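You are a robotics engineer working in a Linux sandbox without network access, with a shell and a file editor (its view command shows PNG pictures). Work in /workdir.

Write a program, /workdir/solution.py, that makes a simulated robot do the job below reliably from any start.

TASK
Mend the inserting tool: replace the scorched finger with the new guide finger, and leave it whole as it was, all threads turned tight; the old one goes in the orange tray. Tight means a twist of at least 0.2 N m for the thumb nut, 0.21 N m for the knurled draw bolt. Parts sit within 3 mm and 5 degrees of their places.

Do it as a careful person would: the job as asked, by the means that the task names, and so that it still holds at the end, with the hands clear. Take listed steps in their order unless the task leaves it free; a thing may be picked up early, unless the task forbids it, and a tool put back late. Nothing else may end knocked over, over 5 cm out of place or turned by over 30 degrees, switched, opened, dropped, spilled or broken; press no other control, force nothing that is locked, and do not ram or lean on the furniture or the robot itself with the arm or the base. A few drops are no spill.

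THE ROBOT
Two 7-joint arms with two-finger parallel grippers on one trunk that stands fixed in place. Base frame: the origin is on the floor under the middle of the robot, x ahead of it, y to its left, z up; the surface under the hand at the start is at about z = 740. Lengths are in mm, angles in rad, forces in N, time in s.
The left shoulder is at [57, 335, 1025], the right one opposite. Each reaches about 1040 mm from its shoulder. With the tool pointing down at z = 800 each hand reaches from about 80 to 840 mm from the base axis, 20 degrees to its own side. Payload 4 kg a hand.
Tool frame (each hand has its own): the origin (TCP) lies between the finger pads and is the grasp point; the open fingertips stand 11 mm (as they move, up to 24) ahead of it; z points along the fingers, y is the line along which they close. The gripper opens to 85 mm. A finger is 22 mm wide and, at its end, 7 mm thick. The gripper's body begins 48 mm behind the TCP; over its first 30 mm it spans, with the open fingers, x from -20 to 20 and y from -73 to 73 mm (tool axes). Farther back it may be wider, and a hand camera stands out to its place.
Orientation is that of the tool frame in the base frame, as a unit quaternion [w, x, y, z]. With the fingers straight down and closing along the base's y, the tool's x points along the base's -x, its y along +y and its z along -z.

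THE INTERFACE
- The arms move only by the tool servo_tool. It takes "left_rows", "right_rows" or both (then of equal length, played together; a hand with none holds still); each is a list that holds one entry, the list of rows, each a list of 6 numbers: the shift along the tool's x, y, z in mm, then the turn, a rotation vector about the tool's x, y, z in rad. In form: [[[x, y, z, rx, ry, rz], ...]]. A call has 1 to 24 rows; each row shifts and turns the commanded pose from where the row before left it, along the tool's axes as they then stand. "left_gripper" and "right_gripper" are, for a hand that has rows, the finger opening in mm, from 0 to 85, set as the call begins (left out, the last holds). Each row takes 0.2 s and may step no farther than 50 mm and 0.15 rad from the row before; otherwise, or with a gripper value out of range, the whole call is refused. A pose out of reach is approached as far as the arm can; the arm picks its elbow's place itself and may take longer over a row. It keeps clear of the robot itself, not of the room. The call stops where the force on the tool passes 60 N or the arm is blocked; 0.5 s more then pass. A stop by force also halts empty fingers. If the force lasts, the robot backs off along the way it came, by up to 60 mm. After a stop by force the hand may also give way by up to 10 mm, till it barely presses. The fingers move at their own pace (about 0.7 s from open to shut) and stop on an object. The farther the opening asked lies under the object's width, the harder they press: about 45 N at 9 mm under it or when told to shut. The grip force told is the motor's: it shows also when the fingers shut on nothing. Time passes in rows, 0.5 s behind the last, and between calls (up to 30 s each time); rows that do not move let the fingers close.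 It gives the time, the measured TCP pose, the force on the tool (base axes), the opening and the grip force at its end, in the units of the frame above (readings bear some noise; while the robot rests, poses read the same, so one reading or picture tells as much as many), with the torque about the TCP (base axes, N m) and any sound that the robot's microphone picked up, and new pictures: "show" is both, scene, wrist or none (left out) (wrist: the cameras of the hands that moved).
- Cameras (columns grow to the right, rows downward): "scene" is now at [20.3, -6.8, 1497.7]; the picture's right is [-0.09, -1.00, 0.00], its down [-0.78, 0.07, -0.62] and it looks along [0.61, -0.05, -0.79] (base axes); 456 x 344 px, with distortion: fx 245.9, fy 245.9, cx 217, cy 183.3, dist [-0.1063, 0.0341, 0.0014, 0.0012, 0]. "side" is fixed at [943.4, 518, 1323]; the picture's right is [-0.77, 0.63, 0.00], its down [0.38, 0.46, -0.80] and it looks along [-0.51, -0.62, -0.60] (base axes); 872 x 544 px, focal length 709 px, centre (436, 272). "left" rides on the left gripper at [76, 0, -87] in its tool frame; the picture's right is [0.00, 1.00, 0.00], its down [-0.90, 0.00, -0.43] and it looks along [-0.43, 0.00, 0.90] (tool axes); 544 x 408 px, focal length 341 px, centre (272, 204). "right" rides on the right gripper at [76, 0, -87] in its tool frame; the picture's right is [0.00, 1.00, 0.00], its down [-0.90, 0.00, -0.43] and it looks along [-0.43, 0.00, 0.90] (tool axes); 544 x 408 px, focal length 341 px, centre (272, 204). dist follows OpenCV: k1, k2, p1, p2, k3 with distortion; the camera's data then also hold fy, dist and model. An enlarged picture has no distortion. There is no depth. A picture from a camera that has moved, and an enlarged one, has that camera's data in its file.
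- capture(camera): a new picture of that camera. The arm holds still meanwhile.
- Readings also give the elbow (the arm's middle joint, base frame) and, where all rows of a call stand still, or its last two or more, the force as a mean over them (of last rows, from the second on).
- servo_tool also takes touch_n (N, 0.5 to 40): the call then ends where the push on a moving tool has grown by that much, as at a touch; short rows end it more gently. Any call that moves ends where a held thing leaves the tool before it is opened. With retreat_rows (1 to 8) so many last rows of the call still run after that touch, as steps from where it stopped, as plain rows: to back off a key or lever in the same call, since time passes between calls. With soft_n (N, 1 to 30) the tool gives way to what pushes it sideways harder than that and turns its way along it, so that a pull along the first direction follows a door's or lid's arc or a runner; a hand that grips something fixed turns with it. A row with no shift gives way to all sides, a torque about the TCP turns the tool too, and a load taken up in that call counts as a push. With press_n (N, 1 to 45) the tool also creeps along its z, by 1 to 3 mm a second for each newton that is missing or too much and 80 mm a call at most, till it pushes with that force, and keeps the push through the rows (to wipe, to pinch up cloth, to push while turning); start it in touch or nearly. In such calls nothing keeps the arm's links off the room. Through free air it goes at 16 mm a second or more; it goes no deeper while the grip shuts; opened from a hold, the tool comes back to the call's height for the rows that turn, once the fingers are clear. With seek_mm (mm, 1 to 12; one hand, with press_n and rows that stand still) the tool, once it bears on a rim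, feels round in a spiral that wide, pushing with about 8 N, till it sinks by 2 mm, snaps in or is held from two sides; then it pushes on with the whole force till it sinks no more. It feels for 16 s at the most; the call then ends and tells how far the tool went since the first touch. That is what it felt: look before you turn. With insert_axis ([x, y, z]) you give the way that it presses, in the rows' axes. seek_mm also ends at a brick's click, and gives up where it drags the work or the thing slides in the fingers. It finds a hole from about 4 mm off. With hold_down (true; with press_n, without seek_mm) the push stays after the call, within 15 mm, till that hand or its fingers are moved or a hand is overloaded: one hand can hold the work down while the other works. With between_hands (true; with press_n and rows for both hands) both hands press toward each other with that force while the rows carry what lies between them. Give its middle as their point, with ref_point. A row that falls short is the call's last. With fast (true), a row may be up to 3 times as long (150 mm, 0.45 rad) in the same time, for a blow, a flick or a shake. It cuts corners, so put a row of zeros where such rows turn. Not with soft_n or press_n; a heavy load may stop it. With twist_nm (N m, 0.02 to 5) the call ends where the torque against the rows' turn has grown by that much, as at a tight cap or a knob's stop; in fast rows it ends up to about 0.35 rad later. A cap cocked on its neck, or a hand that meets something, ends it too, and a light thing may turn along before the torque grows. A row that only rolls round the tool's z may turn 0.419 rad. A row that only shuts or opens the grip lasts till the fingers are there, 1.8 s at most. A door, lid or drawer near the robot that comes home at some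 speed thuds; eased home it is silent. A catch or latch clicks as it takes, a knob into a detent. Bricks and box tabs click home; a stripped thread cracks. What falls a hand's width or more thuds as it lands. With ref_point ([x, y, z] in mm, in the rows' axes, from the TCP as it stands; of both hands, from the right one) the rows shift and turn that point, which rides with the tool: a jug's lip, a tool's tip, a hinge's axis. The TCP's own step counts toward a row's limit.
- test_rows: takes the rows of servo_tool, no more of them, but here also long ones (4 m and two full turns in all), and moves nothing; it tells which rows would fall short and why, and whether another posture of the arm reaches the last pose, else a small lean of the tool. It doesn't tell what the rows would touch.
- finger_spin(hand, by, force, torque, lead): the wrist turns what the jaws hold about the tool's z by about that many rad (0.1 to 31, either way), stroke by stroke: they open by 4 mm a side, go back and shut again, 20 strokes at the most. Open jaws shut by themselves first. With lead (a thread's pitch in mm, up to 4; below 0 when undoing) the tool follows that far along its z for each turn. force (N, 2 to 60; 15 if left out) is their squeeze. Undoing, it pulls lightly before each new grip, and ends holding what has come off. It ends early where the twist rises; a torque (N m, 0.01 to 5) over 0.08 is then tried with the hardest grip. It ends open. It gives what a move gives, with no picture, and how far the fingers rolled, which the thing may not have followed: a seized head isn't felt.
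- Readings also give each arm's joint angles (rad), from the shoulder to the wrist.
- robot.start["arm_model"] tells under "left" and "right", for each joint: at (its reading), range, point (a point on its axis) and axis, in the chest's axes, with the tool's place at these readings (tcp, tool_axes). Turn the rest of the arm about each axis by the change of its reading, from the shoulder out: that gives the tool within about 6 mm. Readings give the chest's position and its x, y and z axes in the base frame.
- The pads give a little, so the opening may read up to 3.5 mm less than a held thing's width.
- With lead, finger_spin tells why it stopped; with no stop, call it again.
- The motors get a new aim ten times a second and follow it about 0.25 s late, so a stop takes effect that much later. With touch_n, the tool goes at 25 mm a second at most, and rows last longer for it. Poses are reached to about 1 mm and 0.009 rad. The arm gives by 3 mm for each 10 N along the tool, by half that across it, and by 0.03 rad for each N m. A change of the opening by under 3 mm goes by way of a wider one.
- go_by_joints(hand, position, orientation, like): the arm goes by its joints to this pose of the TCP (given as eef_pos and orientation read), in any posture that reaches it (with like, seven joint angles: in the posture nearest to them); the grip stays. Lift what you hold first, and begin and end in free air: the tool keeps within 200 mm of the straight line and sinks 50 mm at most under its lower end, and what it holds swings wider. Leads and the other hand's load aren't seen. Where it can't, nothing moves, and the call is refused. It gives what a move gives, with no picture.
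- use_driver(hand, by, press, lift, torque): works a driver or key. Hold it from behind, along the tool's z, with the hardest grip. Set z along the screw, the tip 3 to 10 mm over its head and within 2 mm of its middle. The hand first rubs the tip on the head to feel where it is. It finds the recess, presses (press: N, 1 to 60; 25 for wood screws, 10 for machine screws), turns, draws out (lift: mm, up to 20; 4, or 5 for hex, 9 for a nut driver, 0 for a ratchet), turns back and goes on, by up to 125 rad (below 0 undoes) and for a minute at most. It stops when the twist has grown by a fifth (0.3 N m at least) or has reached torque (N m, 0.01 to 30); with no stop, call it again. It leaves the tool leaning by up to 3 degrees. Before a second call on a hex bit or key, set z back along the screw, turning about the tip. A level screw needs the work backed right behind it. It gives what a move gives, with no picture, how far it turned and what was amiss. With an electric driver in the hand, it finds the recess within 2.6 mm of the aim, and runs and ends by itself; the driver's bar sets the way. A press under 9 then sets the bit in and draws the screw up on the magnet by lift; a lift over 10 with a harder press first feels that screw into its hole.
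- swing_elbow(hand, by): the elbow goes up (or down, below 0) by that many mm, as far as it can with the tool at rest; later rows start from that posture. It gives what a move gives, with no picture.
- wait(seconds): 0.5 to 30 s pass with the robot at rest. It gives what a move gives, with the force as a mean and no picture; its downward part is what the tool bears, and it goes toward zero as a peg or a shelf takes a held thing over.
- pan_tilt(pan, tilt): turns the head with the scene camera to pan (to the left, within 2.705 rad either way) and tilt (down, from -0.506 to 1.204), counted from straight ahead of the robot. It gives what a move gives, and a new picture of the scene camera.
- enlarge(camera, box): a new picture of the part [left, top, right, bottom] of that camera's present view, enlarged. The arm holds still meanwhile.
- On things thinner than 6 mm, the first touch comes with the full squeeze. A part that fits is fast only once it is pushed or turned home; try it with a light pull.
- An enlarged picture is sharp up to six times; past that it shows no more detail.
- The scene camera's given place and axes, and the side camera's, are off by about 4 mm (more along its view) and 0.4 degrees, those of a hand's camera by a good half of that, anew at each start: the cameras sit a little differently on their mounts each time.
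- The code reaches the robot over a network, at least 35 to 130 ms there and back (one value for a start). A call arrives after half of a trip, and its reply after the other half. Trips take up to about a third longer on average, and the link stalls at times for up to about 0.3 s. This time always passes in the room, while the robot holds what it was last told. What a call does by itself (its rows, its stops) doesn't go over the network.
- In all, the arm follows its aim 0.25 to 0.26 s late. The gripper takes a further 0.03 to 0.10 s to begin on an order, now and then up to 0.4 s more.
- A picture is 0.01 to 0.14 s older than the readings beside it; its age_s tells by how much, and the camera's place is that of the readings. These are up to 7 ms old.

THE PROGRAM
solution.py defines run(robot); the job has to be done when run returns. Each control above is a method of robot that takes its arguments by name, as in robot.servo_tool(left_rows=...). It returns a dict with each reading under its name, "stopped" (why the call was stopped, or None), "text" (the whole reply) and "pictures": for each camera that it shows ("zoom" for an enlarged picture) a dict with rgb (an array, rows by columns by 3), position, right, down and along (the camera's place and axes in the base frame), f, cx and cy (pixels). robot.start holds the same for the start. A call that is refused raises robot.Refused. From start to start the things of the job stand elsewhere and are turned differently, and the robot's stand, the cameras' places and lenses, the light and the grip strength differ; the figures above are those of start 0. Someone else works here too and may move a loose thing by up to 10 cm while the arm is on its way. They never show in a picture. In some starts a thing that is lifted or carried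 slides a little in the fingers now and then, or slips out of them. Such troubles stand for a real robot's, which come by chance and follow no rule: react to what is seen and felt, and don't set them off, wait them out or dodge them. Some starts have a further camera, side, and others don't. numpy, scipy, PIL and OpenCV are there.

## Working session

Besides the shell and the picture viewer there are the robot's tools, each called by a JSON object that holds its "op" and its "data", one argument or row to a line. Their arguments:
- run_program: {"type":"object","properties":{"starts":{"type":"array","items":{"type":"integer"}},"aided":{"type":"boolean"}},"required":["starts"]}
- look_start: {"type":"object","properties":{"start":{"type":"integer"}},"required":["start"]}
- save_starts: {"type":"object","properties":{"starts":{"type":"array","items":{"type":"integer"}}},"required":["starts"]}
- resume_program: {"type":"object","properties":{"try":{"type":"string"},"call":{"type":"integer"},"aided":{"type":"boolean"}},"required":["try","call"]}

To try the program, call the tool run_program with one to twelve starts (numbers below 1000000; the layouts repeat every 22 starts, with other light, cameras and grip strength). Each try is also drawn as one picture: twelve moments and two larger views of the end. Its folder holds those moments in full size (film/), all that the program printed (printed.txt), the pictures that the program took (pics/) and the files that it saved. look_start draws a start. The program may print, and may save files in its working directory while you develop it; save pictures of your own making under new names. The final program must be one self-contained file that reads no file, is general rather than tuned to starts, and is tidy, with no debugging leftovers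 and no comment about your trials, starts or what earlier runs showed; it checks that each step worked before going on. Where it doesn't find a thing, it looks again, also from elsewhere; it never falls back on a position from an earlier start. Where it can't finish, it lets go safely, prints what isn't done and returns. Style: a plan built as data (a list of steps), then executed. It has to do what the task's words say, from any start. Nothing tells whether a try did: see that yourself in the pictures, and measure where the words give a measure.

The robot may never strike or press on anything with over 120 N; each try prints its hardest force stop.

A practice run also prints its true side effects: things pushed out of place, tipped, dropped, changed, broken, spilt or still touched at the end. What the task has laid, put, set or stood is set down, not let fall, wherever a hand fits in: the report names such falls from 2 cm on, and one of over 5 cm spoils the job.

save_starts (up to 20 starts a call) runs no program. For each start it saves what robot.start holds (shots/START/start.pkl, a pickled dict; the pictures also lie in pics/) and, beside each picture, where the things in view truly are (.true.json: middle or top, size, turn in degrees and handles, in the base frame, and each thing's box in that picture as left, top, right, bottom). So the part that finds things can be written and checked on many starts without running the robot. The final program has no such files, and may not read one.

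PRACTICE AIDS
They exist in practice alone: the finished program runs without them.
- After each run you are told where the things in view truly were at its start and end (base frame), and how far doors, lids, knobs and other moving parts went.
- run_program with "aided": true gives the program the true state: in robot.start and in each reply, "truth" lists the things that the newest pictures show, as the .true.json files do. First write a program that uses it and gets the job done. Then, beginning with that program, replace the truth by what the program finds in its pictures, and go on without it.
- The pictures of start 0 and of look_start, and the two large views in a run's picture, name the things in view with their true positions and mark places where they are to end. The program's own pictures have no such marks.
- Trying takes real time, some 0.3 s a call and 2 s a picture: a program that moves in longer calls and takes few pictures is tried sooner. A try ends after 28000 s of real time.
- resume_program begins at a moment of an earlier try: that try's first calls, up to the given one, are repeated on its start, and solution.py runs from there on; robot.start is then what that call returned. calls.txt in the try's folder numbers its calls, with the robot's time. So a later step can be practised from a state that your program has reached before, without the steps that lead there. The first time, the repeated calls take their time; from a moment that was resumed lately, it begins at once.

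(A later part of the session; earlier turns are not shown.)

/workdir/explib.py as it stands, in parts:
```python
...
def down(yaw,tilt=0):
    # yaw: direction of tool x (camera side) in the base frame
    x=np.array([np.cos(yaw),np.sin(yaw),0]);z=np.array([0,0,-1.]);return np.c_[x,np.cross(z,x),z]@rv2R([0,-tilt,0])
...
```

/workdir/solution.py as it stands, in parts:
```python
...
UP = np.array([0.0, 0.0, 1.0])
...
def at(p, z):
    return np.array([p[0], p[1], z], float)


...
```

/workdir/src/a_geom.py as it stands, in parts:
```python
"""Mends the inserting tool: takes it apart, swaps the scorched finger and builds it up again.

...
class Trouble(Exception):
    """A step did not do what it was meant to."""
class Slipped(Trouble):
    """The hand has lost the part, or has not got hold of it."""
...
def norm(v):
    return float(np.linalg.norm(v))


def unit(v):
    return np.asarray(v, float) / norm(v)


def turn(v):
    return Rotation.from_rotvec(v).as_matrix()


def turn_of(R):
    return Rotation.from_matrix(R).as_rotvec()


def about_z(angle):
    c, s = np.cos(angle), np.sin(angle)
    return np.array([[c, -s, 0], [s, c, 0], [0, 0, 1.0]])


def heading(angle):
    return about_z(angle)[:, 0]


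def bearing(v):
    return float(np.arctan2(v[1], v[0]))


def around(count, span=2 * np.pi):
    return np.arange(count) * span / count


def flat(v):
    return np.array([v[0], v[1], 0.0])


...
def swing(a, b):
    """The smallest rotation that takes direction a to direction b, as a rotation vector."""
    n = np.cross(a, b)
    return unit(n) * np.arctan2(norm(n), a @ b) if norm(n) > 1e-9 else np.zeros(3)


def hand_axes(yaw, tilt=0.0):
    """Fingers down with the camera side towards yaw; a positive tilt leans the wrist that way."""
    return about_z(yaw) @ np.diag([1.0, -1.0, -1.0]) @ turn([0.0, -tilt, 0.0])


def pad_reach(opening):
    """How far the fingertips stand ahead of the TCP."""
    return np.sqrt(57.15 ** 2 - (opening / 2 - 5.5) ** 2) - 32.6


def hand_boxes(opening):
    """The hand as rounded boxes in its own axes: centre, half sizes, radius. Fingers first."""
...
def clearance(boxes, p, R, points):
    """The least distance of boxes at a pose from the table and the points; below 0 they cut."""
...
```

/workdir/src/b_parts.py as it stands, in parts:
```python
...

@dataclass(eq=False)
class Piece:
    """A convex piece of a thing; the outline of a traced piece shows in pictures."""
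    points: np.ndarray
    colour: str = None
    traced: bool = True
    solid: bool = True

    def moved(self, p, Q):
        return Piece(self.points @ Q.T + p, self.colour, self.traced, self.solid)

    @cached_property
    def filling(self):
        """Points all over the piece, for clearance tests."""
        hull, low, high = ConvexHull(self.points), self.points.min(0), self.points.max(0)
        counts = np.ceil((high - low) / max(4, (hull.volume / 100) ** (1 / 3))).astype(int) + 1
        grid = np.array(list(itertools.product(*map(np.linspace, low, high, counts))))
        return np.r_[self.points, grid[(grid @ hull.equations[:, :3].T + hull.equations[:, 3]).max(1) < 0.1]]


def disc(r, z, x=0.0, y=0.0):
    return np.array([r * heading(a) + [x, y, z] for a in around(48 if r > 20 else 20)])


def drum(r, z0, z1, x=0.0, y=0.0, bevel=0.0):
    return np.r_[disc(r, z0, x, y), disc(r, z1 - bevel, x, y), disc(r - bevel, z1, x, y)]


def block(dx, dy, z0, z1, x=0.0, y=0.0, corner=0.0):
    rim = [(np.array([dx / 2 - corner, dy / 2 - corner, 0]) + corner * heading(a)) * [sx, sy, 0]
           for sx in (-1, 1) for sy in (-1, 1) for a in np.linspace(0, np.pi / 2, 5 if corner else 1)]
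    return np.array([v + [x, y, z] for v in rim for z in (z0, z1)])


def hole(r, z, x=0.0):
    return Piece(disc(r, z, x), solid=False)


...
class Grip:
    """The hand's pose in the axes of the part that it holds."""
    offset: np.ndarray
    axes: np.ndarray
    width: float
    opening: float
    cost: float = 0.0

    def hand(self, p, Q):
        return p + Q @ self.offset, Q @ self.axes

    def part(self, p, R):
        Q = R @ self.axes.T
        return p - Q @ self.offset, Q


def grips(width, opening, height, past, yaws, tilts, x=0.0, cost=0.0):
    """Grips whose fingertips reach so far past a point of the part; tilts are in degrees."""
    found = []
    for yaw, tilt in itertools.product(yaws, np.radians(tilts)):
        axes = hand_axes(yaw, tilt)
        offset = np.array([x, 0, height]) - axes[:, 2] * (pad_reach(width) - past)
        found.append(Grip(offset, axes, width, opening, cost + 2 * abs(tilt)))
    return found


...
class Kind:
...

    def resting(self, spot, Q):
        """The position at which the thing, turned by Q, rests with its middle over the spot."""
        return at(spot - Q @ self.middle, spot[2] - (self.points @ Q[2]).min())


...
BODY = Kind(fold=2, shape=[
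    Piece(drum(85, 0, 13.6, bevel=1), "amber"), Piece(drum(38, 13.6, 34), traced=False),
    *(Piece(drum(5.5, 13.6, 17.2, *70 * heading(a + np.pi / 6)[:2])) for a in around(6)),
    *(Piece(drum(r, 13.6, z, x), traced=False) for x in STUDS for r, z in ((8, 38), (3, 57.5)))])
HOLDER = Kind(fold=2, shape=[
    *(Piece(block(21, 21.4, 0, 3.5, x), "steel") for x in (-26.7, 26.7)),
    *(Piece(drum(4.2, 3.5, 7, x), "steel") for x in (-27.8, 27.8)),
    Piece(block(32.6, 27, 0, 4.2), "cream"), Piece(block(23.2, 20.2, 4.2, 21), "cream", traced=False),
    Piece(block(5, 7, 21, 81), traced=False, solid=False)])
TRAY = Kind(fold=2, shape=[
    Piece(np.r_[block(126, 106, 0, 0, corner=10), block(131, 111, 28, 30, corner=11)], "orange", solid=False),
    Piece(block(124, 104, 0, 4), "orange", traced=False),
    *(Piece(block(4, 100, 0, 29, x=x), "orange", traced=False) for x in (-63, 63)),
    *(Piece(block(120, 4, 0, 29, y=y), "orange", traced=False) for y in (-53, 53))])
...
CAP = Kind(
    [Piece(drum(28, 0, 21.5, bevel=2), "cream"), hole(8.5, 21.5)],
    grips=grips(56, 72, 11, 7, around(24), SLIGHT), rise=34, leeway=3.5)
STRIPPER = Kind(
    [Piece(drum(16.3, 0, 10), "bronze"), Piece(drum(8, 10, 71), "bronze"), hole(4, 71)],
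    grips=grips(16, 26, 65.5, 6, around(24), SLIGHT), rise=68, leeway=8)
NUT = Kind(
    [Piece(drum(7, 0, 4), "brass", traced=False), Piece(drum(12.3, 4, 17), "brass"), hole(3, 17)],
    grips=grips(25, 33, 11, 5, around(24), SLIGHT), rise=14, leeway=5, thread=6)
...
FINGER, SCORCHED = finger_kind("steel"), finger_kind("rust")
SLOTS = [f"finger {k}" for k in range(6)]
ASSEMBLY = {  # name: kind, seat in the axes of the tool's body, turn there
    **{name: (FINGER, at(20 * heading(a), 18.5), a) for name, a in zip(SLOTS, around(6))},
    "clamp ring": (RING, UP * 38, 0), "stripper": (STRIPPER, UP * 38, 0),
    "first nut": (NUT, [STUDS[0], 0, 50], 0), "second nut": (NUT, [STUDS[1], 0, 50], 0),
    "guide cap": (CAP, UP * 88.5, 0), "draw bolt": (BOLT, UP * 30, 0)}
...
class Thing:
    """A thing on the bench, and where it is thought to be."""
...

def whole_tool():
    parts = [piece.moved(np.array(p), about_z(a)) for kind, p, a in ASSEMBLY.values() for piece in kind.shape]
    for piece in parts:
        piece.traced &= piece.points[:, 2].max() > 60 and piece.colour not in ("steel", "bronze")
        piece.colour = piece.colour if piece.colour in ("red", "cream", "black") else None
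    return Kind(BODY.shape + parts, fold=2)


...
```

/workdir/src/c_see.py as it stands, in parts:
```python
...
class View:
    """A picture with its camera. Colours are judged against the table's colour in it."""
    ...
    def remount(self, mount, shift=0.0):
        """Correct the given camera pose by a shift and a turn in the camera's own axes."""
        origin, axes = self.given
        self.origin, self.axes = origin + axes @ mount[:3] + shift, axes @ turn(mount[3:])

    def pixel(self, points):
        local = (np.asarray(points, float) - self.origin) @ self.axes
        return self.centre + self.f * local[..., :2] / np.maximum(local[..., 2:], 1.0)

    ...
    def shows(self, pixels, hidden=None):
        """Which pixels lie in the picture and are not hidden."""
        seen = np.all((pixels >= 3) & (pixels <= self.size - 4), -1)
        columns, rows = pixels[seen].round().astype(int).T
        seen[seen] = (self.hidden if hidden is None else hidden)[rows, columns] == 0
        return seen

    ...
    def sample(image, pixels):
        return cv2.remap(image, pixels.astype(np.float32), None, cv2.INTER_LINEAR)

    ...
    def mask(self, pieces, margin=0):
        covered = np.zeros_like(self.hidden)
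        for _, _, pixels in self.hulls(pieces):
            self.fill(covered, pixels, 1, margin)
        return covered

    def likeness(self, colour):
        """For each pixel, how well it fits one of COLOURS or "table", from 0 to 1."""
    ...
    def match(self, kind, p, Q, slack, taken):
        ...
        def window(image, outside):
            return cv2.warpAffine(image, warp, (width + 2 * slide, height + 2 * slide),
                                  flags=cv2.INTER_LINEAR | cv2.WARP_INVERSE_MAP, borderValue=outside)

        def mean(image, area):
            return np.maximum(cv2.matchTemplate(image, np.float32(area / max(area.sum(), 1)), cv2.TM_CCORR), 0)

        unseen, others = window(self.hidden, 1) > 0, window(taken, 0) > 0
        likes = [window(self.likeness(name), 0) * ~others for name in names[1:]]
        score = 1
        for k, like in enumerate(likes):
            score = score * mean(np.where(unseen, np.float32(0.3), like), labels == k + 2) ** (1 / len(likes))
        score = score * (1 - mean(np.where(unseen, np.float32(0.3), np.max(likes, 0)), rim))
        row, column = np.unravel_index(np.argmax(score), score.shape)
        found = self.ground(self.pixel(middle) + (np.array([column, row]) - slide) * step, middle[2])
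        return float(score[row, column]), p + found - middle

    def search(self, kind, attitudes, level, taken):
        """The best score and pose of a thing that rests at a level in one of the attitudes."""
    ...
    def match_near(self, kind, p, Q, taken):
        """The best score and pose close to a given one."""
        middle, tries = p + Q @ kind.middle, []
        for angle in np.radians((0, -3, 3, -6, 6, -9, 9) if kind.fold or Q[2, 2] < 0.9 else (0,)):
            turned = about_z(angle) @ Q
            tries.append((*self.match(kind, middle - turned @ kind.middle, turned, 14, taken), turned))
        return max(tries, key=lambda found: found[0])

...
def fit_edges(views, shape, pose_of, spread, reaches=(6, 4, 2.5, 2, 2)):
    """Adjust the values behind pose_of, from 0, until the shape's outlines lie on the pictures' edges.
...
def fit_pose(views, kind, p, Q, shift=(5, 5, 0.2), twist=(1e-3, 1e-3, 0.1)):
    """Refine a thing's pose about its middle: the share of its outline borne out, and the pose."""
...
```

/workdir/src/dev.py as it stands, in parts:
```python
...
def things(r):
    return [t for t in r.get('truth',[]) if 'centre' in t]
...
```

View /workdir/v/a.png

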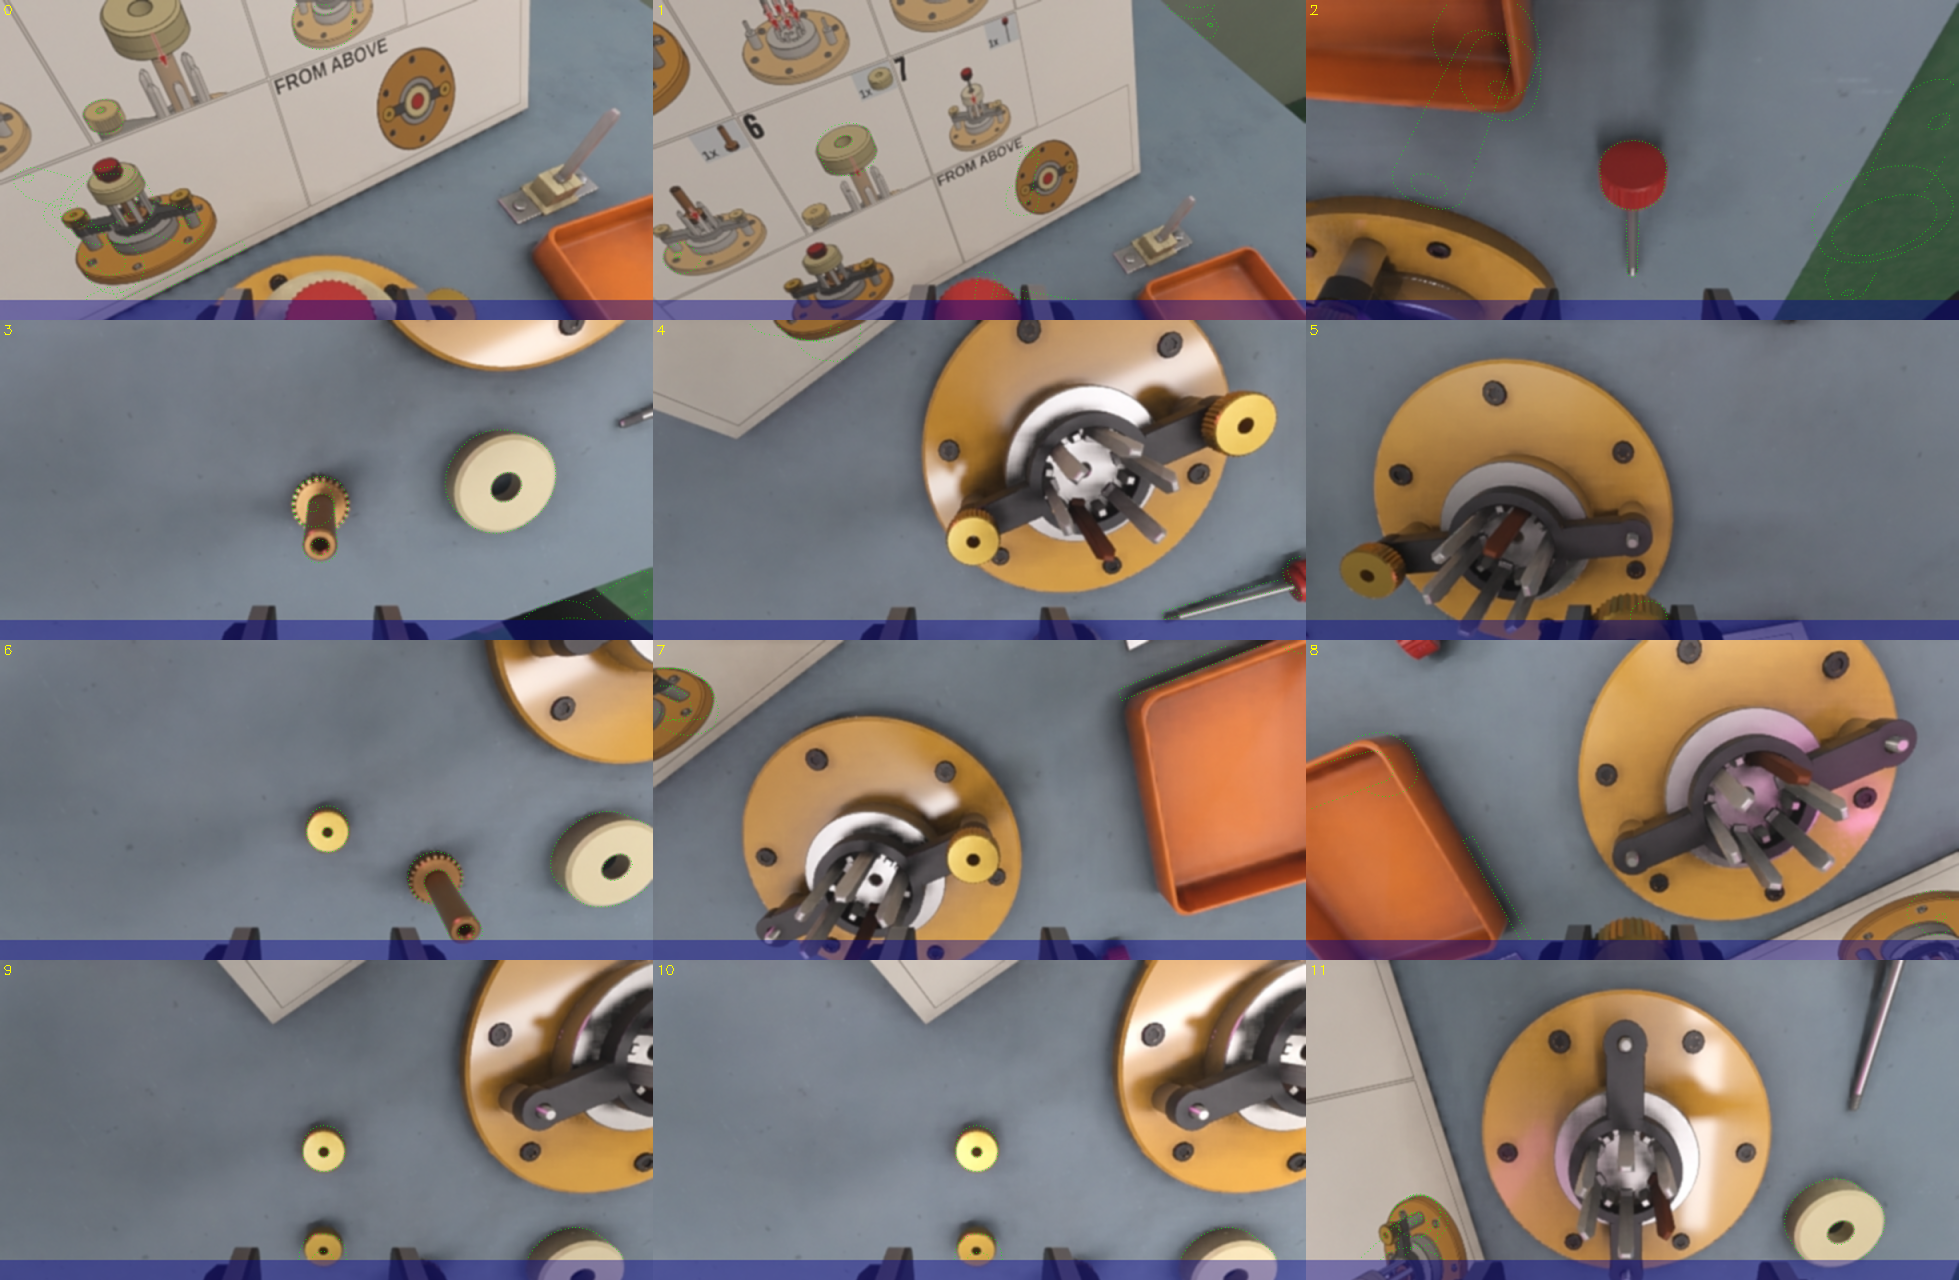

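```bash
cd /workdir && rm src/b_arm.py && python3 - <<'E'
s=open('src/b_parts.py').read()
s=s.replace("drum(28, 0, 21.5, bevel=2), \"cream\"), hole(8.5, 21.5)","drum(27.9, 0, 21.5, bevel=2.2), \"cream\"), hole(8.2, 21.5)")
s=s.replace("drum(16.3, 0, 10), \"bronze\"), Piece(drum(8, 10, 71), \"bronze\"), hole(4, 71)","drum(16.6, 0, 10), \"bronze\"), Piece(drum(7.8, 10, 71), \"bronze\"), hole(4.4, 71)")
s=s.replace("drum(12.3, 4, 17), \"brass\"), hole(3, 17)","drum(12.2, 4, 17), \"brass\"), hole(2.9, 17)")
s=s.replace('''    offset: np.ndarray
    axes: np.ndarray
''','''    offset: np.ndarray
    axes: np.ndarray
    yaw: float
''').replace("Grip(offset, axes, width","Grip(offset, axes, yaw, width")
a=s.index('def whole_tool')
s=s[:a]+'''def tool_with(names):
    """The tool's body with the named parts on it, as one thing to look for."""
    parts = [piece.moved(np.array(p), about_z(a))
             for kind, p, a in map(ASSEMBLY.get, names) for piece in kind.shape]
    for piece in parts:
        piece.traced &= piece.points[:, 2].max() > 60 and piece.colour not in ("steel", "bronze")
        piece.colour = piece.colour if piece.colour in ("red", "cream", "black") else None
    return Kind(BODY.shape + parts, fold=2)


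'''
s=s.replace('''    def resting(self, spot, Q):''','''    @cached_property
    def attitudes(self):
        """The ways in which it is left standing or lying on the table."""
        if self.lying:
            return lying_down(self.lying, 24)
        return [about_z(a) for a in around(12 if self.fold else 1, np.pi)]

    def resting(self, spot, Q):''')
s=s.replace('''@dataclass(eq=False)
class Kind:''','''def lying_down(tilt, count):
    return [about_z(a) @ turn([0, tilt, 0]) for a in around(count)]


@dataclass(eq=False)
class Kind:''')
open('src/b_parts.py','w').write(s)
s=open('src/c_see.py').read()
s=s.replace('''        score = score * (1 - mean(np.where(unseen, np.float32(0.3), np.max(likes, 0)), rim))
''','''        apart = 0.7 * (1 - np.max(likes, 0)) + 0.3 * np.maximum(window(self.likeness("table"), 0), others)
        score = score * mean(np.where(unseen, 0.7, apart).astype(np.float32), rim)
''')
open('src/c_see.py','w').write(s)
E
cat > src/d_arm.py <<'E'
# ---------------------------------------------------------------- one arm

class Arm:
    """Keeps track of an arm's commanded pose and moves it to poses in the base frame."""

    def __init__(self, robot, side):
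        self.robot, self.side = robot, side
        model = robot.start["arm_model"][side]
        joints, axes = np.array(model["point"]), np.array(model["axis"])
        self.shoulder = np.array(robot.start["chest position"]) + at(joints[0], joints[1][2])
        self.upper, self.fore = norm(joints[3] - joints[1]), norm(joints[5] - joints[3])
        self.wrist = norm(np.array(model["tcp"]) - joints[5])
        self.roll_sign = np.sign(axes[6] @ np.array(model["tool_axes"][2]))
        self.outward = 1.0 if side == "left" else -1.0
        self.mount = self.table = None      # of the hand camera, once it is calibrated
        self.shift = np.zeros(3)            # makes this arm's readings agree with the other's
        self.held = self.hold = None        # the thing in the hand and the grip on it
        self.read(robot.start)
        self.resync()

    def read(self, reply):
        def get(name):
            return reply[f"{self.side}_{name}"]

        w, x, y, z = get("orientation")
        self.p, self.R = np.array(get("eef_pos")) + self.shift, Rotation.from_quat([x, y, z, w]).as_matrix()
        self.force = np.array(reply.get(f"{self.side}_mean force", get("force")))
        self.twist = float(np.array(get("wrist_torque")) @ UP)
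        self.opening, self.roll = get("opening"), self.roll_sign * get("joint angles")[6]
        self.stopped = reply.get("stopped") or ("out of reach" if "out of reach" in reply.get("text", "") else "")

    def resync(self):
        """Take the commanded pose from the measured one, less what the arm gives under load."""
        push = self.R.T @ self.force if norm(self.force) > 2 else np.zeros(3)
        self.aim_p, self.aim_R = self.p - self.R @ (push * [0.15, 0.15, 0.3]), self.R
        self.fixes = 1

    def posture(self, p, R):
        """Spare reach, wrist bend and wrist roll at a pose, with the elbow up and a little out."""
        reach = p - self.wrist * R[:, 2] - self.shoulder
        d = norm(reach)
        u = reach / d
        along = min((d * d + self.upper ** 2 - self.fore ** 2) / (2 * d), self.upper)
        up = unit(UP - u * u[2])
        elbow = 0.94 * up + 0.34 * self.outward * np.cross(up, u)
        x, y, z = R.T @ unit(reach - along * u - np.sqrt(self.upper ** 2 - along ** 2) * elbow)
        return self.upper + self.fore - d, np.arccos(np.clip(z, -1, 1)), np.arctan2(-y, x)

    def strain(self, p, R):
        """How awkward a pose is: about 1 where it nears a limit of the arm, far more beyond."""
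        spare, bend, roll = self.posture(p, R)
        excess = np.array([(10 - spare) / 6, (spare - 330) / 30, (bend - 1.9) / 0.1,
                           (0.4 - bend) / 0.12, (abs(roll) - 2.6) / 0.2])
        return float(np.exp(np.minimum(excess, 30)).sum())

    def eased(self, p, R, spare=14):
        """R, leaned towards the shoulder as far as it takes to bring p within reach."""
        axis = np.cross(UP, unit(flat(self.shoulder - p)))
        for lean in np.arange(0, 1.2, 0.01):
            if self.posture(p, turn(axis * lean) @ R)[0] >= spare:
                return turn(axis * lean) @ R
        return R

    def rolled(self, p, R, roll):
        """R, turned about its own z so that the wrist has this roll."""
        return R @ about_z(roll - self.posture(p, R)[2])

    def path(self, p0, R0, p, R, speed):
        """Poses, a row apart, up to (p, R), rolling the way that keeps the wrist in range."""
        lean = swing(R0[:, 2], R[:, 2])
        roll = turn_of((turn(lean) @ R0).T @ R)[2]

        def pose(t, roll):
            return p0 + t * (p - p0), turn(t * lean) @ R0 @ about_z(t * roll)

        def winding(roll):
            rolls = np.unwrap([self.posture(*pose(t, roll))[2] for t in np.linspace(0, 1, 13)])
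            return abs(rolls[-1] + 2 * np.pi * round((self.roll - rolls[0]) / (2 * np.pi)))

        if abs(roll) > 0.3:
            roll = min((roll, roll - np.sign(roll) * 2 * np.pi), key=winding)
        n = int(np.ceil(max(norm(p - p0) / (0.2 * speed), np.hypot(norm(lean), roll) / 0.135, 1)))
        return [pose(i / n, roll) for i in range(1, n + 1)]

    def servo(self, poses, opening=None, **options):
        """Play poses; returns True if the call was stopped or fell short before their end."""
        if opening is not None:
            options[f"{self.side}_gripper"] = float(opening)
        for i in range(0, len(poses), 24):
            part = [(self.aim_p, self.aim_R)] + poses[i:i + 24]
            rows = [[float(v) for v in (*R0.T @ (p - p0), *turn_of(R0.T @ R))]
                    for (p0, R0), (p, R) in zip(part, part[1:])]
            self.read(self.robot.servo_tool(**{f"{self.side}_rows": [rows]}, **options))
            self.aim_p, self.aim_R = part[-1]
            if self.stopped:
                self.resync()
            elif norm(self.force) < 2.5:
                self.fixes = min(self.fixes + 1, 5)
                self.aim_p = self.aim_p + (self.p - self.aim_p) / self.fixes
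                self.aim_R = turn(turn_of(self.R @ self.aim_R.T) / self.fixes) @ self.aim_R
            self.follow_load()
            if self.stopped:
                return True
        return False

    def follow_load(self):
        if self.held:
            thing = self.held
            thing.p, thing.Q = self.hold.part(self.p, self.R)
            if "left the tool" in self.stopped or self.opening < max(self.hold.width - 6, 1):
                thing.place, self.held = "lost", None
                raise Slipped(f"the {thing.name} slipped out of the hand")

    def move(self, p, R=None, speed=200, opening=None, rest=0, **options):
        R = self.aim_R if R is None else R
        return self.servo(self.path(self.aim_p, self.aim_R, p, R, speed) + [(p, R)] * rest, opening, **options)

    def go(self, p, R=None, **options):
        """A move through free air that has to arrive."""
        if self.move(p, R, **options) and norm(self.p - p) > 3:
            raise Trouble(f"the {self.side} hand did not get to {np.round(p)}: {self.stopped}")

    def settle(self, p, R):
        """Trim what is left of the hand's error across the table."""
        for _ in range(2):
            error = flat(self.p - p)
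            if np.abs(error).max() < 0.55:
                break
            self.aim_p = at(p, self.aim_p[2]) + 0.75 * error
            self.go(p, R, rest=1)

    def roll_by(self, angle, **options):
        """Turn clockwise, as seen from the wrist; returns how far the hand went."""
        n, p, R = int(np.ceil(abs(angle) / 0.41)), self.aim_p, self.aim_R
        if not self.servo([(p, R @ about_z(angle * i / n)) for i in range(1, n + 1)], **options):
            return angle
        return np.sign(angle) * ((np.sign(angle) * turn_of(R.T @ self.R)[2] + 0.5) % (2 * np.pi) - 0.5)

    def fingers(self, opening):
        self.servo([(self.aim_p, self.aim_R)], opening)

    def look(self):
        view = View(self.robot.capture(camera=self.side)["pictures"][self.side], self.table)
        view.remount(np.zeros(6) if self.mount is None else self.mount, self.shift)
        boxes = hand_boxes(self.opening)[:8] + [0, 0, 0, 1, 1, 1, 0]
        boxes[:, 3:6] += 0.7 * boxes[:, 6:]
        view.hidden = view.mask([Piece(block(2 * dx, 2 * dy, z - dz, z + dz, x, y)).moved(self.p, self.R)
                                 for x, y, z, dx, dy, dz, _ in boxes], margin=2)
        return view


E
cat > src/e_bench.py <<'E'
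# ---------------------------------------------------------------- the bench

class Bench:
    """What is known of the table: the things on it and where it has been seen bare."""

    CELL = 10.0

    def __init__(self, centre):
        steps = np.arange(-600, 601, self.CELL)
        self.cells = at(centre, TABLE) + np.array([[(x, y, 0) for y in steps] for x in steps])
        self.bare = np.zeros(self.cells.shape[:2], bool)
        self.things = {}
        self.unknown = np.zeros((0, 3))

    def add(self, thing):
        self.things[thing.name] = thing

    def others(self, thing=None):
        return [other for other in self.things.values() if other is not thing and other.place not in ("hand", "lost")]

    def pieces(self, without=None):
        return [piece for thing in self.others(without) for piece in thing.pieces()]

    def obstacles(self, without=None):
        return np.concatenate([self.unknown] + [piece.filling @ thing.Q.T + thing.p for thing in self.others(without)
                                                for piece in thing.kind.shape if piece.solid])

    def index(self, points):
        found = np.round((points[..., :2] - self.cells[0, 0, :2]) / self.CELL).astype(int)
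        return tuple(np.moveaxis(np.clip(found, 0, len(self.cells) - 1), -1, 0))

    def covered(self, without=None):
        covered = np.zeros(self.bare.shape, np.uint8)
        for piece in self.pieces(without):
            cv2.fillConvexPoly(covered, cv2.convexHull(np.int32(self.index(piece.points)[::-1]).T.copy()), 1)
        return covered > 0

    def judge(self, view):
        """The cells that the view shows as bare, and those that it shows as taken by something unknown."""
        pixels = view.pixel(self.cells)
        seen = view.shows(pixels, view.hidden | view.mask(self.pieces(), margin=3))
        table = view.sample(cv2.erode(view.likeness("table"), np.ones((3, 3))), pixels)
        return seen & (table > 0.5), seen & (table < 0.1)

    def note(self, view):
        self.bare |= self.judge(view)[0]
        self.raise_unknown()

    def raise_unknown(self):
        """Whatever stands beyond bare table, such as the leaflet, is taken to rise steeply from its edge."""
        known = ndimage.binary_closing(self.bare | ndimage.binary_dilation(self.covered(), iterations=2))
        heights = np.minimum(2 * self.CELL * ndimage.distance_transform_edt(~known), 270)
        towards = -self.cells * [1, 1, 0] / np.maximum(np.linalg.norm(self.cells[..., :2], axis=2, keepdims=True), 1)
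        beyond = sum(self.bare[self.index(self.cells + towards * d)].astype(int) for d in range(20, 420, 20)) > 2
        beyond[1::2] = beyond[:, 1::2] = False
        self.unknown = (self.cells + heights[..., None] * UP)[beyond & (heights > 25)]

    def is_clear(self, view, spot, radius):
        """Whether a spot that was bare still is; what has come there is noted."""
        near = np.linalg.norm(self.cells - at(spot, TABLE), axis=2) < radius
        taken = self.judge(view)[1] & self.bare
        if (taken & near).sum() < 2:
            return True
        self.bare &= ~(taken & ndimage.binary_dilation(near, iterations=8))
        return False

    def is_table(self, spot):
        return ndimage.binary_dilation(self.bare | self.covered(), iterations=2)[self.index(spot)]

    def spots(self, thing, radius):
        """Bare spots with this much room round them, each with a cost that grows as the room shrinks."""
        room = self.CELL * ndimage.distance_transform_edt(self.bare & ~self.covered(thing)) - radius
        room[1::2] = room[:, 1::2] = 0
        return [(1.5 * np.exp((28 - r) / 18), spot) for r, spot in zip(room[room > 27], self.cells[room > 27])]


E
cat > src/f_job.py <<'E'
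# ---------------------------------------------------------------- the worker

@dataclass
class Move:
    """A way to bring a part somewhere."""
    cost: float
    arm: Arm
    grip: Grip
    p: np.ndarray
    Q: np.ndarray


def crowding(boxes, p, R, points):
    return 2 * np.exp(min(-clearance(boxes, p, R, points) / 2.5, 30))


class Worker:
    """The skills that the plan is made of. One arm works at a time while the other waits aside."""

    HOVER = 35          # the hand stops this far over a grip before it goes in
    STROKE = 4.6        # how far the wrist turns a thread in one go
    ENOUGH = 0.31       # a twist (N m) that is safely over what counts as tight
    TRIES = 5

    def __init__(self, robot):
        self.robot = robot
        self.arms = [Arm(robot, side) for side in ("left", "right")]
        self.arm = self.bench = self.body = None
        self.turns = {}

    # ------------------------------------------------------------ moving about

    def travel(self, p, R, opening=None):
        """Go to a pose, no higher than it takes to clear everything on the way."""
        arm, points = self.arm, self.bench.obstacles() if self.bench else np.zeros((0, 3))
        boxes = np.r_[hand_boxes(arm.opening), hand_boxes(opening or arm.opening)]
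        speed = 120 if arm.held else 220
        p0, R0 = arm.aim_p, arm.aim_R

        def gap(p, R):
            load = clearance(arm.held.kind.boxes, *arm.hold.part(p, R), points) if arm.held else 20
            return min(clearance(boxes, p, R, points), load)

        routes = []
        for z in np.arange(min(p0[2], p[2]), 1080, 15).tolist() or [0]:
            start, end = at(p0, max(p0[2], z)), at(p, max(p[2], z))
            across = arm.path(start, R0, end, R, speed)
            least = min(gap(*pose) for pose in [(start, R0)] + across[:-1])
            routes.append((min(least, 8) - 0.02 * z, start, end, across))
            if least >= 8:
                break
        _, start, end, across = max(routes, key=lambda route: route[0])
        if start[2] > p0[2] + 1:
            arm.go(start, arm.eased(start, R0, 6), speed=speed)
        poses = across + (arm.path(end, R, p, R, speed) if end[2] > p[2] else [])
        poses = [(q, arm.eased(q, S, 6)) for q, S in poses[:-1]] + [(p, R)] * 2
        rows, last = [], (arm.aim_p, arm.aim_R)
        for pose in poses:
            rows, last = rows + arm.path(*last, *pose, 240), pose
        if arm.servo(rows, opening) and (norm(arm.p - p) > 3 or norm(turn_of(arm.R.T @ R)) > 0.03):
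            raise Trouble(f"the {arm.side} hand did not get to {np.round(p)}: {arm.stopped}")

    def park(self, arm):
        self.arm = arm
        self.travel(np.array([250, 560 * arm.outward, 1100]), hand_axes(0.87 * arm.outward), 85)
        self.arm = None

    def use(self, arm):
        if arm is not self.arm:
            if self.arm:
                self.park(self.arm)
            self.arm = arm
        if arm.mount is None and self.body:
            self.calibrate([self.look_at(self.body.p, 330, wide=True)])

    # ------------------------------------------------------------ looking

    def look_at(self, target, distance, wide=False, roll=None):
        """A picture from the hand camera. For a wide one the hand leans so that it looks straight down."""
        arm, points = self.arm, self.bench.obstacles()
        sight = np.array([76, 0, -87]) + distance * (unit([-0.33, 0, 0.94]) if wide else unit([-0.27, 0, 0.96]))
        options = []
        for yaw in around(18):
            R = hand_axes(yaw, -0.33 * wide)
            for _ in range(3):
                R = arm.eased(target - R @ sight, R, 18)
            p = target - R @ sight
            wanted = abs(arm.posture(p, R)[2] - (arm.roll if roll is None else roll))
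            lean = np.arccos(-R[2, 2]) * (not wide)
            options.append((arm.strain(p, R) + crowding(hand_boxes(85), p, R, points) + 2 * lean
                            + wanted * (0.15 if roll is None else 3), p, R))
        self.travel(*min(options, key=lambda option: option[0])[1:], 85)
        return arm.look()

    def calibrate(self, views):
        """Find the hand camera's true seat, and the tool's place, from views all round the tool."""
        arm, body = self.arm, self.body
        shape = tool_with([name for name in ASSEMBLY if self.bench.things[name].place == "tool"]).shape
        views = views + [self.look_at(body.p + 25 * UP, 255, roll=roll) for roll in (0, -2.1, 2.1)]

        def pose_of(values):
            for view in views:
                view.remount(values[4:])
            return body.p + values[:3], about_z(values[3]) @ body.Q

        values, support = fit_edges(views, shape, pose_of, [5, 5, 2, 0.05, 2, 2, 2, 0.005, 0.005, 0.005],
                                    reaches=(10, 8, 6, 4, 2.5, 2, 2))
        if support < 0.55:
            raise Trouble("the tool does not look as it should")
        p, Q = pose_of(values)
        samples = [(view, view.pixel(np.r_[disc(100, 0), disc(115, 0)] + p)) for view in views]
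        arm.table = np.median(np.concatenate([view.sample(view.rgb, spots[None])[0, view.shows(spots)]
                                              for view, spots in samples]), 0)
        if all(other.mount is None for other in self.arms):
            self.place_tool(p, Q)
        else:
            arm.shift = body.p - p
            arm.p, arm.aim_p = arm.p + arm.shift, arm.aim_p + arm.shift
        arm.mount = values[4:]
        for view in views:
            view.table, view.maps = arm.table, {}
            view.remount(arm.mount, arm.shift)
            self.bench.note(view)

    def place_tool(self, p, Q):
        self.body = Thing("tool's body", BODY, p, Q)
        self.bench.add(self.body)
        for name, (kind, offset, angle) in ASSEMBLY.items():
            seat = p + Q @ offset, Q @ about_z(angle)
            self.bench.add(Thing(name, kind, *seat, seat, "tool"))

    def spot_in(self, view, kind, thing=None):
        """The pose of a thing of this kind on the table, or None. A known thing is tried in its place first."""
        taken = view.mask(self.bench.pieces(thing), margin=1)
        guesses = [lambda: view.search(kind, kind.attitudes, self.body.p[2], taken)]
        if thing and thing.place == "table":
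            guesses.insert(0, lambda: view.match_near(kind, thing.p, thing.Q, taken))
        for guess in guesses:
            score, p, Q = guess()
            if score > 0.3:
                support, p, Q = fit_pose([view], kind, p, Q, (5, 5, 2 if kind is TRAY else 0.2))
                if score * support > 0.22 and (kind in (TRAY, HOLDER) or self.bench.is_table(p + Q @ kind.middle)):
                    return p, Q
        return None

    def locate(self, thing):
        """Look closely at a thing on the table; where it is not, search round about."""
        kind, last = thing.kind, at(thing.middle, TABLE)
        distance = 190 + 0.7 * np.ptp(kind.points[:, :2], axis=0).max() + 0.3 * kind.points[:, 2].max()
        searches = [last, *(last + 200 * heading(a + bearing(-last)) for a in around(4))]
        close, roll = True, None
        for _ in range(4 + len(searches)):
            if close:
                view = self.look_at(thing.middle, distance, roll=roll)
            elif searches:
                view = self.look_at(searches.pop(0), 380, wide=True)
            else:
                break
            found = self.spot_in(view, kind, thing)
            if found:
                before, (p, Q) = thing.middle, found
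                if kind.fold and Q[:, 0] @ thing.Q[:, 0] < 0 and Q[2, 2] > 0.9:
                    Q = Q @ about_z(np.pi)
                elif not kind.fold and min(Q[2, 2], thing.Q[2, 2]) > 0.9:
                    Q = about_z(bearing(thing.Q[:, 0]))
                thing.p, thing.Q, thing.place = p, Q, "table"
                if close and norm(flat(thing.middle - before)) < 25:
                    return
            elif close:
                roll = -1.5 if self.arm.roll > 0 else 1.5
            close = bool(found)
        raise Trouble(f"the {thing.name} is nowhere to be seen")

    # ------------------------------------------------------------ planning a move

    def choose(self, thing, goals, arms):
        """The easiest arm, grip and goal for moving a thing. A goal is a cost and a pose."""
        kind, points = thing.kind, self.bench.obstacles(thing)
        goals = sorted(goals, key=lambda goal: goal[0])
        best = Move(40, None, None, None, None)

        def cost(arm, grip, p, Q, so_far):
            hand, R = grip.hand(p, Q)
            if R[2, 2] > -0.3 or abs(R[2, 1]) > 0.15:
                return np.inf
            seated = thing.seat is not None and norm(p - thing.seat[0]) < 10
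            rise = max(kind.rise * (seated or thing.place == "holder"), self.HOVER)
            so_far += arm.strain(hand, R) + 0.5 * arm.strain(hand + UP * rise, R)
            return so_far + crowding(hand_boxes(grip.opening), hand, R, points) if so_far < best.cost else np.inf

        picks = [(cost(arm, grip, thing.p, thing.Q, grip.cost + 2.5 * (arm is not self.arm)), arm, grip)
                 for arm in arms for grip in kind.grips]
        for first, arm, grip in sorted(picks, key=lambda pick: pick[0]):
            for extra, p, Q in goals:
                if first + extra > best.cost - 0.3:
                    break
                if Q[2, 2] < 0.9:
                    Q = Q @ about_z(-grip.yaw)
                total = cost(arm, grip, p, Q, first + extra)
                if total < best.cost:
                    best = Move(total, arm, grip, p, Q)
        if best.arm is None:
            raise Trouble(f"neither hand can move the {thing.name} there")
        return best

    def table_goals(self, thing):
        kind, arm = thing.kind, self.arm
        if kind.lying:
            attitudes = lying_down(kind.lying, 12) + lying_down(-kind.lying, 12)
        else:
            attitudes = [about_z(bearing(thing.Q[:, 0]) + a) for a in around(8 if kind.fold else 1)]
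        spots = [(cost + norm(flat(spot - thing.p)) / 120, at(spot, self.body.p[2]))
                 for cost, spot in self.bench.spots(thing, self.footprint(thing))]
        spots.sort(key=lambda s: s[0] + arm.strain(s[1] + 130 * UP, hand_axes(bearing(s[1] - arm.shoulder))))
        return [(cost, kind.resting(spot, Q), Q) for cost, spot in spots[:25] for Q in attitudes]

    @staticmethod
    def footprint(thing):
        points = thing.kind.points - thing.kind.middle
        return np.linalg.norm(points[:, :3 if thing.kind.lying else 2], axis=1).max()

    @staticmethod
    def seat_goals(thing):
        p, Q = thing.seat
        return [(0 if a == 0 or thing.kind.thread else 2.5, p + UP * thing.kind.thread, Q @ about_z(a))
                for a in around(thing.kind.fold or 12)]

    def tray_goals(self, thing):
        tray = self.bench.things["tray"]
        floor, goals = tray.p + 4 * UP, []
        for tilt, extra in ((70, 0), (62, 0.6), (52, 2), (40, 5)):
            for Q in lying_down(-np.radians(tilt), 16):
                goals.append((extra, floor - 39 * unit(flat(Q[:, 2])) + 3 * UP, Q))
        return goals

    # ------------------------------------------------------------ handling parts

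    def take(self, thing, grip):
        """Grip a thing and lift it free."""
        arm = self.arm
        p, R = grip.hand(thing.p, thing.Q)
        rise = thing.kind.rise if thing.place in ("tool", "holder") else 15
        self.travel(p + UP * self.HOVER, R, grip.opening)
        arm.settle(p + UP * self.HOVER, R)
        if arm.move(p, R, speed=25, touch_n=5) and arm.aim_p[2] > p[2] + 3:
            self.back_off()
            raise Slipped(f"the hand met something over the {thing.name}")
        arm.settle(p, R)
        arm.fingers(0)
        if not -4.5 < arm.opening - grip.width < 3:
            arm.fingers(grip.opening)
            self.back_off()
            raise Slipped(f"the fingers did not close on the {thing.name}")
        offset = thing.Q.T @ (arm.p - thing.p)
        offset -= grip.axes[:, 1] * ((offset - grip.offset) @ grip.axes[:, 1])
        arm.held, arm.hold = thing, Grip(offset, grip.axes, grip.yaw, grip.width, grip.opening)
        thing.place = "hand"
        for limit in (8, 14):
            if not arm.move(p + UP * rise, R, speed=25, touch_n=limit):
                return
        raise Trouble(f"the {thing.name} does not come free")

    def back_off(self):
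        self.arm.go(self.arm.aim_p + UP * self.HOVER, self.arm.eased(self.arm.aim_p + UP * self.HOVER, self.arm.aim_R, 6),
                    speed=70)

    def let_go(self, place):
        arm = self.arm
        arm.held.place, arm.held = place, None
        arm.fingers(arm.hold.opening)
        self.back_off()

    def lower(self, p, R, limit):
        """Go down to just below p, gently at the end. Returns how far over p the hand was stopped."""
        arm = self.arm
        if not (arm.aim_p[2] > p[2] + 9 and arm.move(p + 6 * UP, R, speed=22, touch_n=limit)):
            arm.move(p - 7 * UP, R, speed=10, touch_n=limit)
        return arm.aim_p[2] - p[2]

    def set_down(self, p, Q, place="table"):
        arm, thing = self.arm, self.arm.held
        hand, R = arm.hold.hand(p, Q)
        self.travel(hand + 20 * UP, R)
        height = self.lower(hand, R, 3)
        if height > 15 or (height < -6 and place == "table"):
            self.back_off()
            raise Trouble(f"the {thing.name} did not come down on the {place}")
        thing.p, thing.Q = at(thing.p, p[2]), Q
        self.let_go(place)

    def insert(self, p, Q):
        """Lower the held part into its seat, feeling round where it catches. Returns whether it went in."""
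        arm, thing = self.arm, self.arm.held
        hand, R = arm.hold.hand(p, Q)
        above = hand + UP * thing.kind.rise
        self.travel(above, R)
        arm.settle(above, R)
        shifts = [np.zeros(3)] + [r * heading(a + r) for r, n in ((1.6, 6), (3.2, 10)) for a in around(n)]
        height = self.lower(hand, R, 4)
        centre, lowest = at(arm.aim_p, hand[2]), height
        for shift in shifts:
            if height < thing.kind.leeway:
                break
            arm.move(at(arm.aim_p, arm.aim_p[2] + 3), R, speed=20)
            arm.move(at(centre + shift, arm.aim_p[2]), R, speed=20, touch_n=8)
            height = self.lower(centre + shift, R, 7)
            if height < lowest - 3:
                centre, lowest = at(arm.aim_p, hand[2]), height
        if not -6 < height < thing.kind.leeway:
            arm.move(at(arm.aim_p, above[2]), R, speed=25, touch_n=12)
            return False
        thing.p, thing.Q = p, Q
        self.let_go("tool")
        return True

    def recover(self, thing):
        """Find a part again that the hand has lost."""
        if thing.place == "lost":
            self.arm.fingers(self.arm.hold.opening)
            self.back_off()
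            if thing.seat is not None and norm(flat(thing.p - thing.seat[0])) < 5:
                thing.p, thing.Q, thing.place = thing.seat[0] + UP * thing.kind.thread, thing.seat[1], "tool"
            else:
                thing.p = thing.kind.resting(at(thing.middle, self.body.p[2]), thing.Q)
                self.locate(thing)

    def pick(self, thing, goals):
        """Take a thing with the hand and the grip that suit one of the goals; returns the move."""
        self.use(self.choose(thing, goals(thing), self.arms).arm)
        if thing.place == "holder":
            holder = self.bench.things["holder"]
            self.locate(holder)
            thing.p, thing.Q = holder.p + 4 * UP, holder.Q
        elif thing.place == "table":
            self.locate(thing)
        move = self.choose(thing, goals(thing), [self.arm])
        self.take(thing, move.grip)
        return move

    def persist(self, thing, attempt):
        """Repeat an attempt to move a thing until it reports success, finding the thing again after a slip."""
        for _ in range(self.TRIES):
            try:
                if attempt():
                    return
            except Slipped as slip:
                print(f"{slip}; trying again")
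                self.recover(thing)
        raise Trouble(f"the {thing.name} could not be moved")

    # ------------------------------------------------------------ threads

    def thread_pose(self, thing, roll):
        """The hand's pose for turning a nut or the bolt; it keeps one height all along the thread."""
        arm, grip = self.arm, thing.kind.grips[0]
        pinch = thing.seat[0] + UP * (thing.kind.points[:, 2].max() - 4)
        ahead = pad_reach(grip.width) - (3 if thing.kind is NUT else 8)
        R = arm.eased(pinch + UP * ahead, hand_axes(bearing(pinch - arm.shoulder)), 11)
        p = pinch - R[:, 2] * ahead
        return p, arm.rolled(p, R, roll)

    def stroke(self, thing, sense, squeeze=0.0, **options):
        """Open, wind back, grip and turn; sense 1 screws on and -1 off. Returns how far the hand turned."""
        arm, grip = self.arm, thing.kind.grips[0]
        p, R = self.thread_pose(thing, -sense * self.STROKE / 2)
        if norm(arm.p - p) > 8:
            self.travel(p + UP * self.HOVER, arm.eased(p + UP * self.HOVER, R, 8), grip.opening)
            if arm.move(p, R, speed=25, touch_n=5) and arm.aim_p[2] > p[2] + 3:
                raise Trouble(f"the hand met something over the {thing.name}")
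        else:
            arm.fingers(grip.opening)
            back = -sense * ((-sense * turn_of(arm.aim_R.T @ R)[2] + 0.5) % (2 * np.pi) - 0.5)
            arm.roll_by(back + 1e-6)
            arm.go(p, R)
        arm.settle(p, R)
        arm.fingers(squeeze)
        if abs(arm.opening - grip.width) > 4.5:
            raise Trouble(f"the {thing.name} is not between the fingers")
        arm.move(arm.aim_p - UP * (0.9 if sense > 0 else -0.3))
        return arm.roll_by(sense * options.pop("angle", self.STROKE), **options)

    def comes_away(self):
        """Whether the gripped part follows a light pull. It is left where it was."""
        arm = self.arm
        p, R = arm.aim_p, arm.aim_R
        fast = arm.move(p + 3.5 * UP, R, speed=9, touch_n=4) or arm.force[2] < -4
        arm.move(p, R, speed=12)
        return not fast

    def end_turning(self, thing):
        self.arm.fingers(thing.kind.grips[0].opening)
        self.back_off()

    def tighten(self, thing):
        """Turn on in small steps, with the hardest grip. Returns False if the thread still runs freely."""
        arm, twists = self.arm, []
        for _ in range(3):
            self.stroke(thing, 1, angle=0.05)
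            for _ in range(22):
                arm.roll_by(0.07)
                twists.append(arm.twist)
                if sorted(twists)[-2:][0] >= self.ENOUGH:
                    return True
                if len(twists) >= 12 and max(twists) < 0.11:
                    return False
        if np.mean(sorted(twists)[-6:]) < 0.26:
            raise Trouble(f"the {thing.name} takes no more than {max(twists):.2f} N m")
        return True

    def run_down(self, thing):
        """Screw a part on until it is tight. Returns False if its thread does not take."""
        turned, needed = 0.0, self.turns[thing.name]
        light = thing.kind.grips[0].width - 4.5
        while turned < needed + 25:
            before, turned = turned, turned + self.stroke(thing, 1, light, twist_nm=0.12)
            if (self.arm.stopped or turned > needed + self.STROKE) and self.tighten(thing):
                if turned < needed - 2.5 * self.STROKE:
                    raise Trouble(f"the {thing.name} is tight before it is down")
                return True
            if before < 3 * self.STROKE - 1 <= turned and self.comes_away():
                return False
        raise Trouble(f"the {thing.name} turns without getting tight")

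    # ------------------------------------------------------------ the steps of the plan

    def find_tool(self):
        for arm in self.arms:
            self.park(arm)
        tool = tool_with(ASSEMBLY)
        for pan in (None, 0.0, 0.8, -0.8, 1.5, -1.5):
            reply = self.robot.capture(camera="scene") if pan is None else self.robot.pan_tilt(pan=pan, tilt=0.9)
            view = View(reply["pictures"]["scene"])
            score, p, Q = view.search(tool, tool.attitudes[::2], TABLE, view.hidden)
            if score < 0.3:
                continue
            self.bench = Bench(p)
            self.place_tool(p, Q)
            self.arm = min(self.arms, key=lambda arm: norm(flat(p - arm.shoulder)))
            view = self.look_at(p, 380, wide=True)
            score, p, Q = view.search(tool, tool.attitudes, TABLE, view.hidden * 0)
            support, p, Q = fit_pose([view], tool, p, Q, (5, 5, 2))
            if score * support > 0.25:
                self.place_tool(p, Q)
                self.bench.note(view)
                return self.calibrate([view])
            self.park(self.arm)
        raise Trouble("the tool is nowhere to be seen")

    def survey(self):
        """Map the table on both sides of the tool and find the tray and the spare finger's holder."""
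        bench, body = self.bench, self.body
        wanted = {"tray": TRAY, "holder": HOLDER}
        for i, angle in enumerate(np.radians((0, 180, 45, -45, 135, -135, 90, -90))):
            view = self.look_at(body.p + (230 if i < 2 else 320) * body.Q @ heading(angle), 400, wide=True)
            for name, kind in wanted.items():
                found = name not in bench.things and self.spot_in(view, kind)
                if found:
                    bench.add(Thing(name, kind, *found))
            bench.note(view)
            if i and wanted.keys() <= bench.things.keys():
                holder = bench.things["holder"]
                if holder.Q[:, 0] @ (holder.p - body.p) < 0:
                    holder.Q = holder.Q @ about_z(np.pi)
                return bench.add(Thing("new finger", FINGER, holder.p + 4 * UP, holder.Q, place="holder"))
        raise Trouble("the " + " and the ".join(wanted.keys() - bench.things.keys()) + " cannot be seen")

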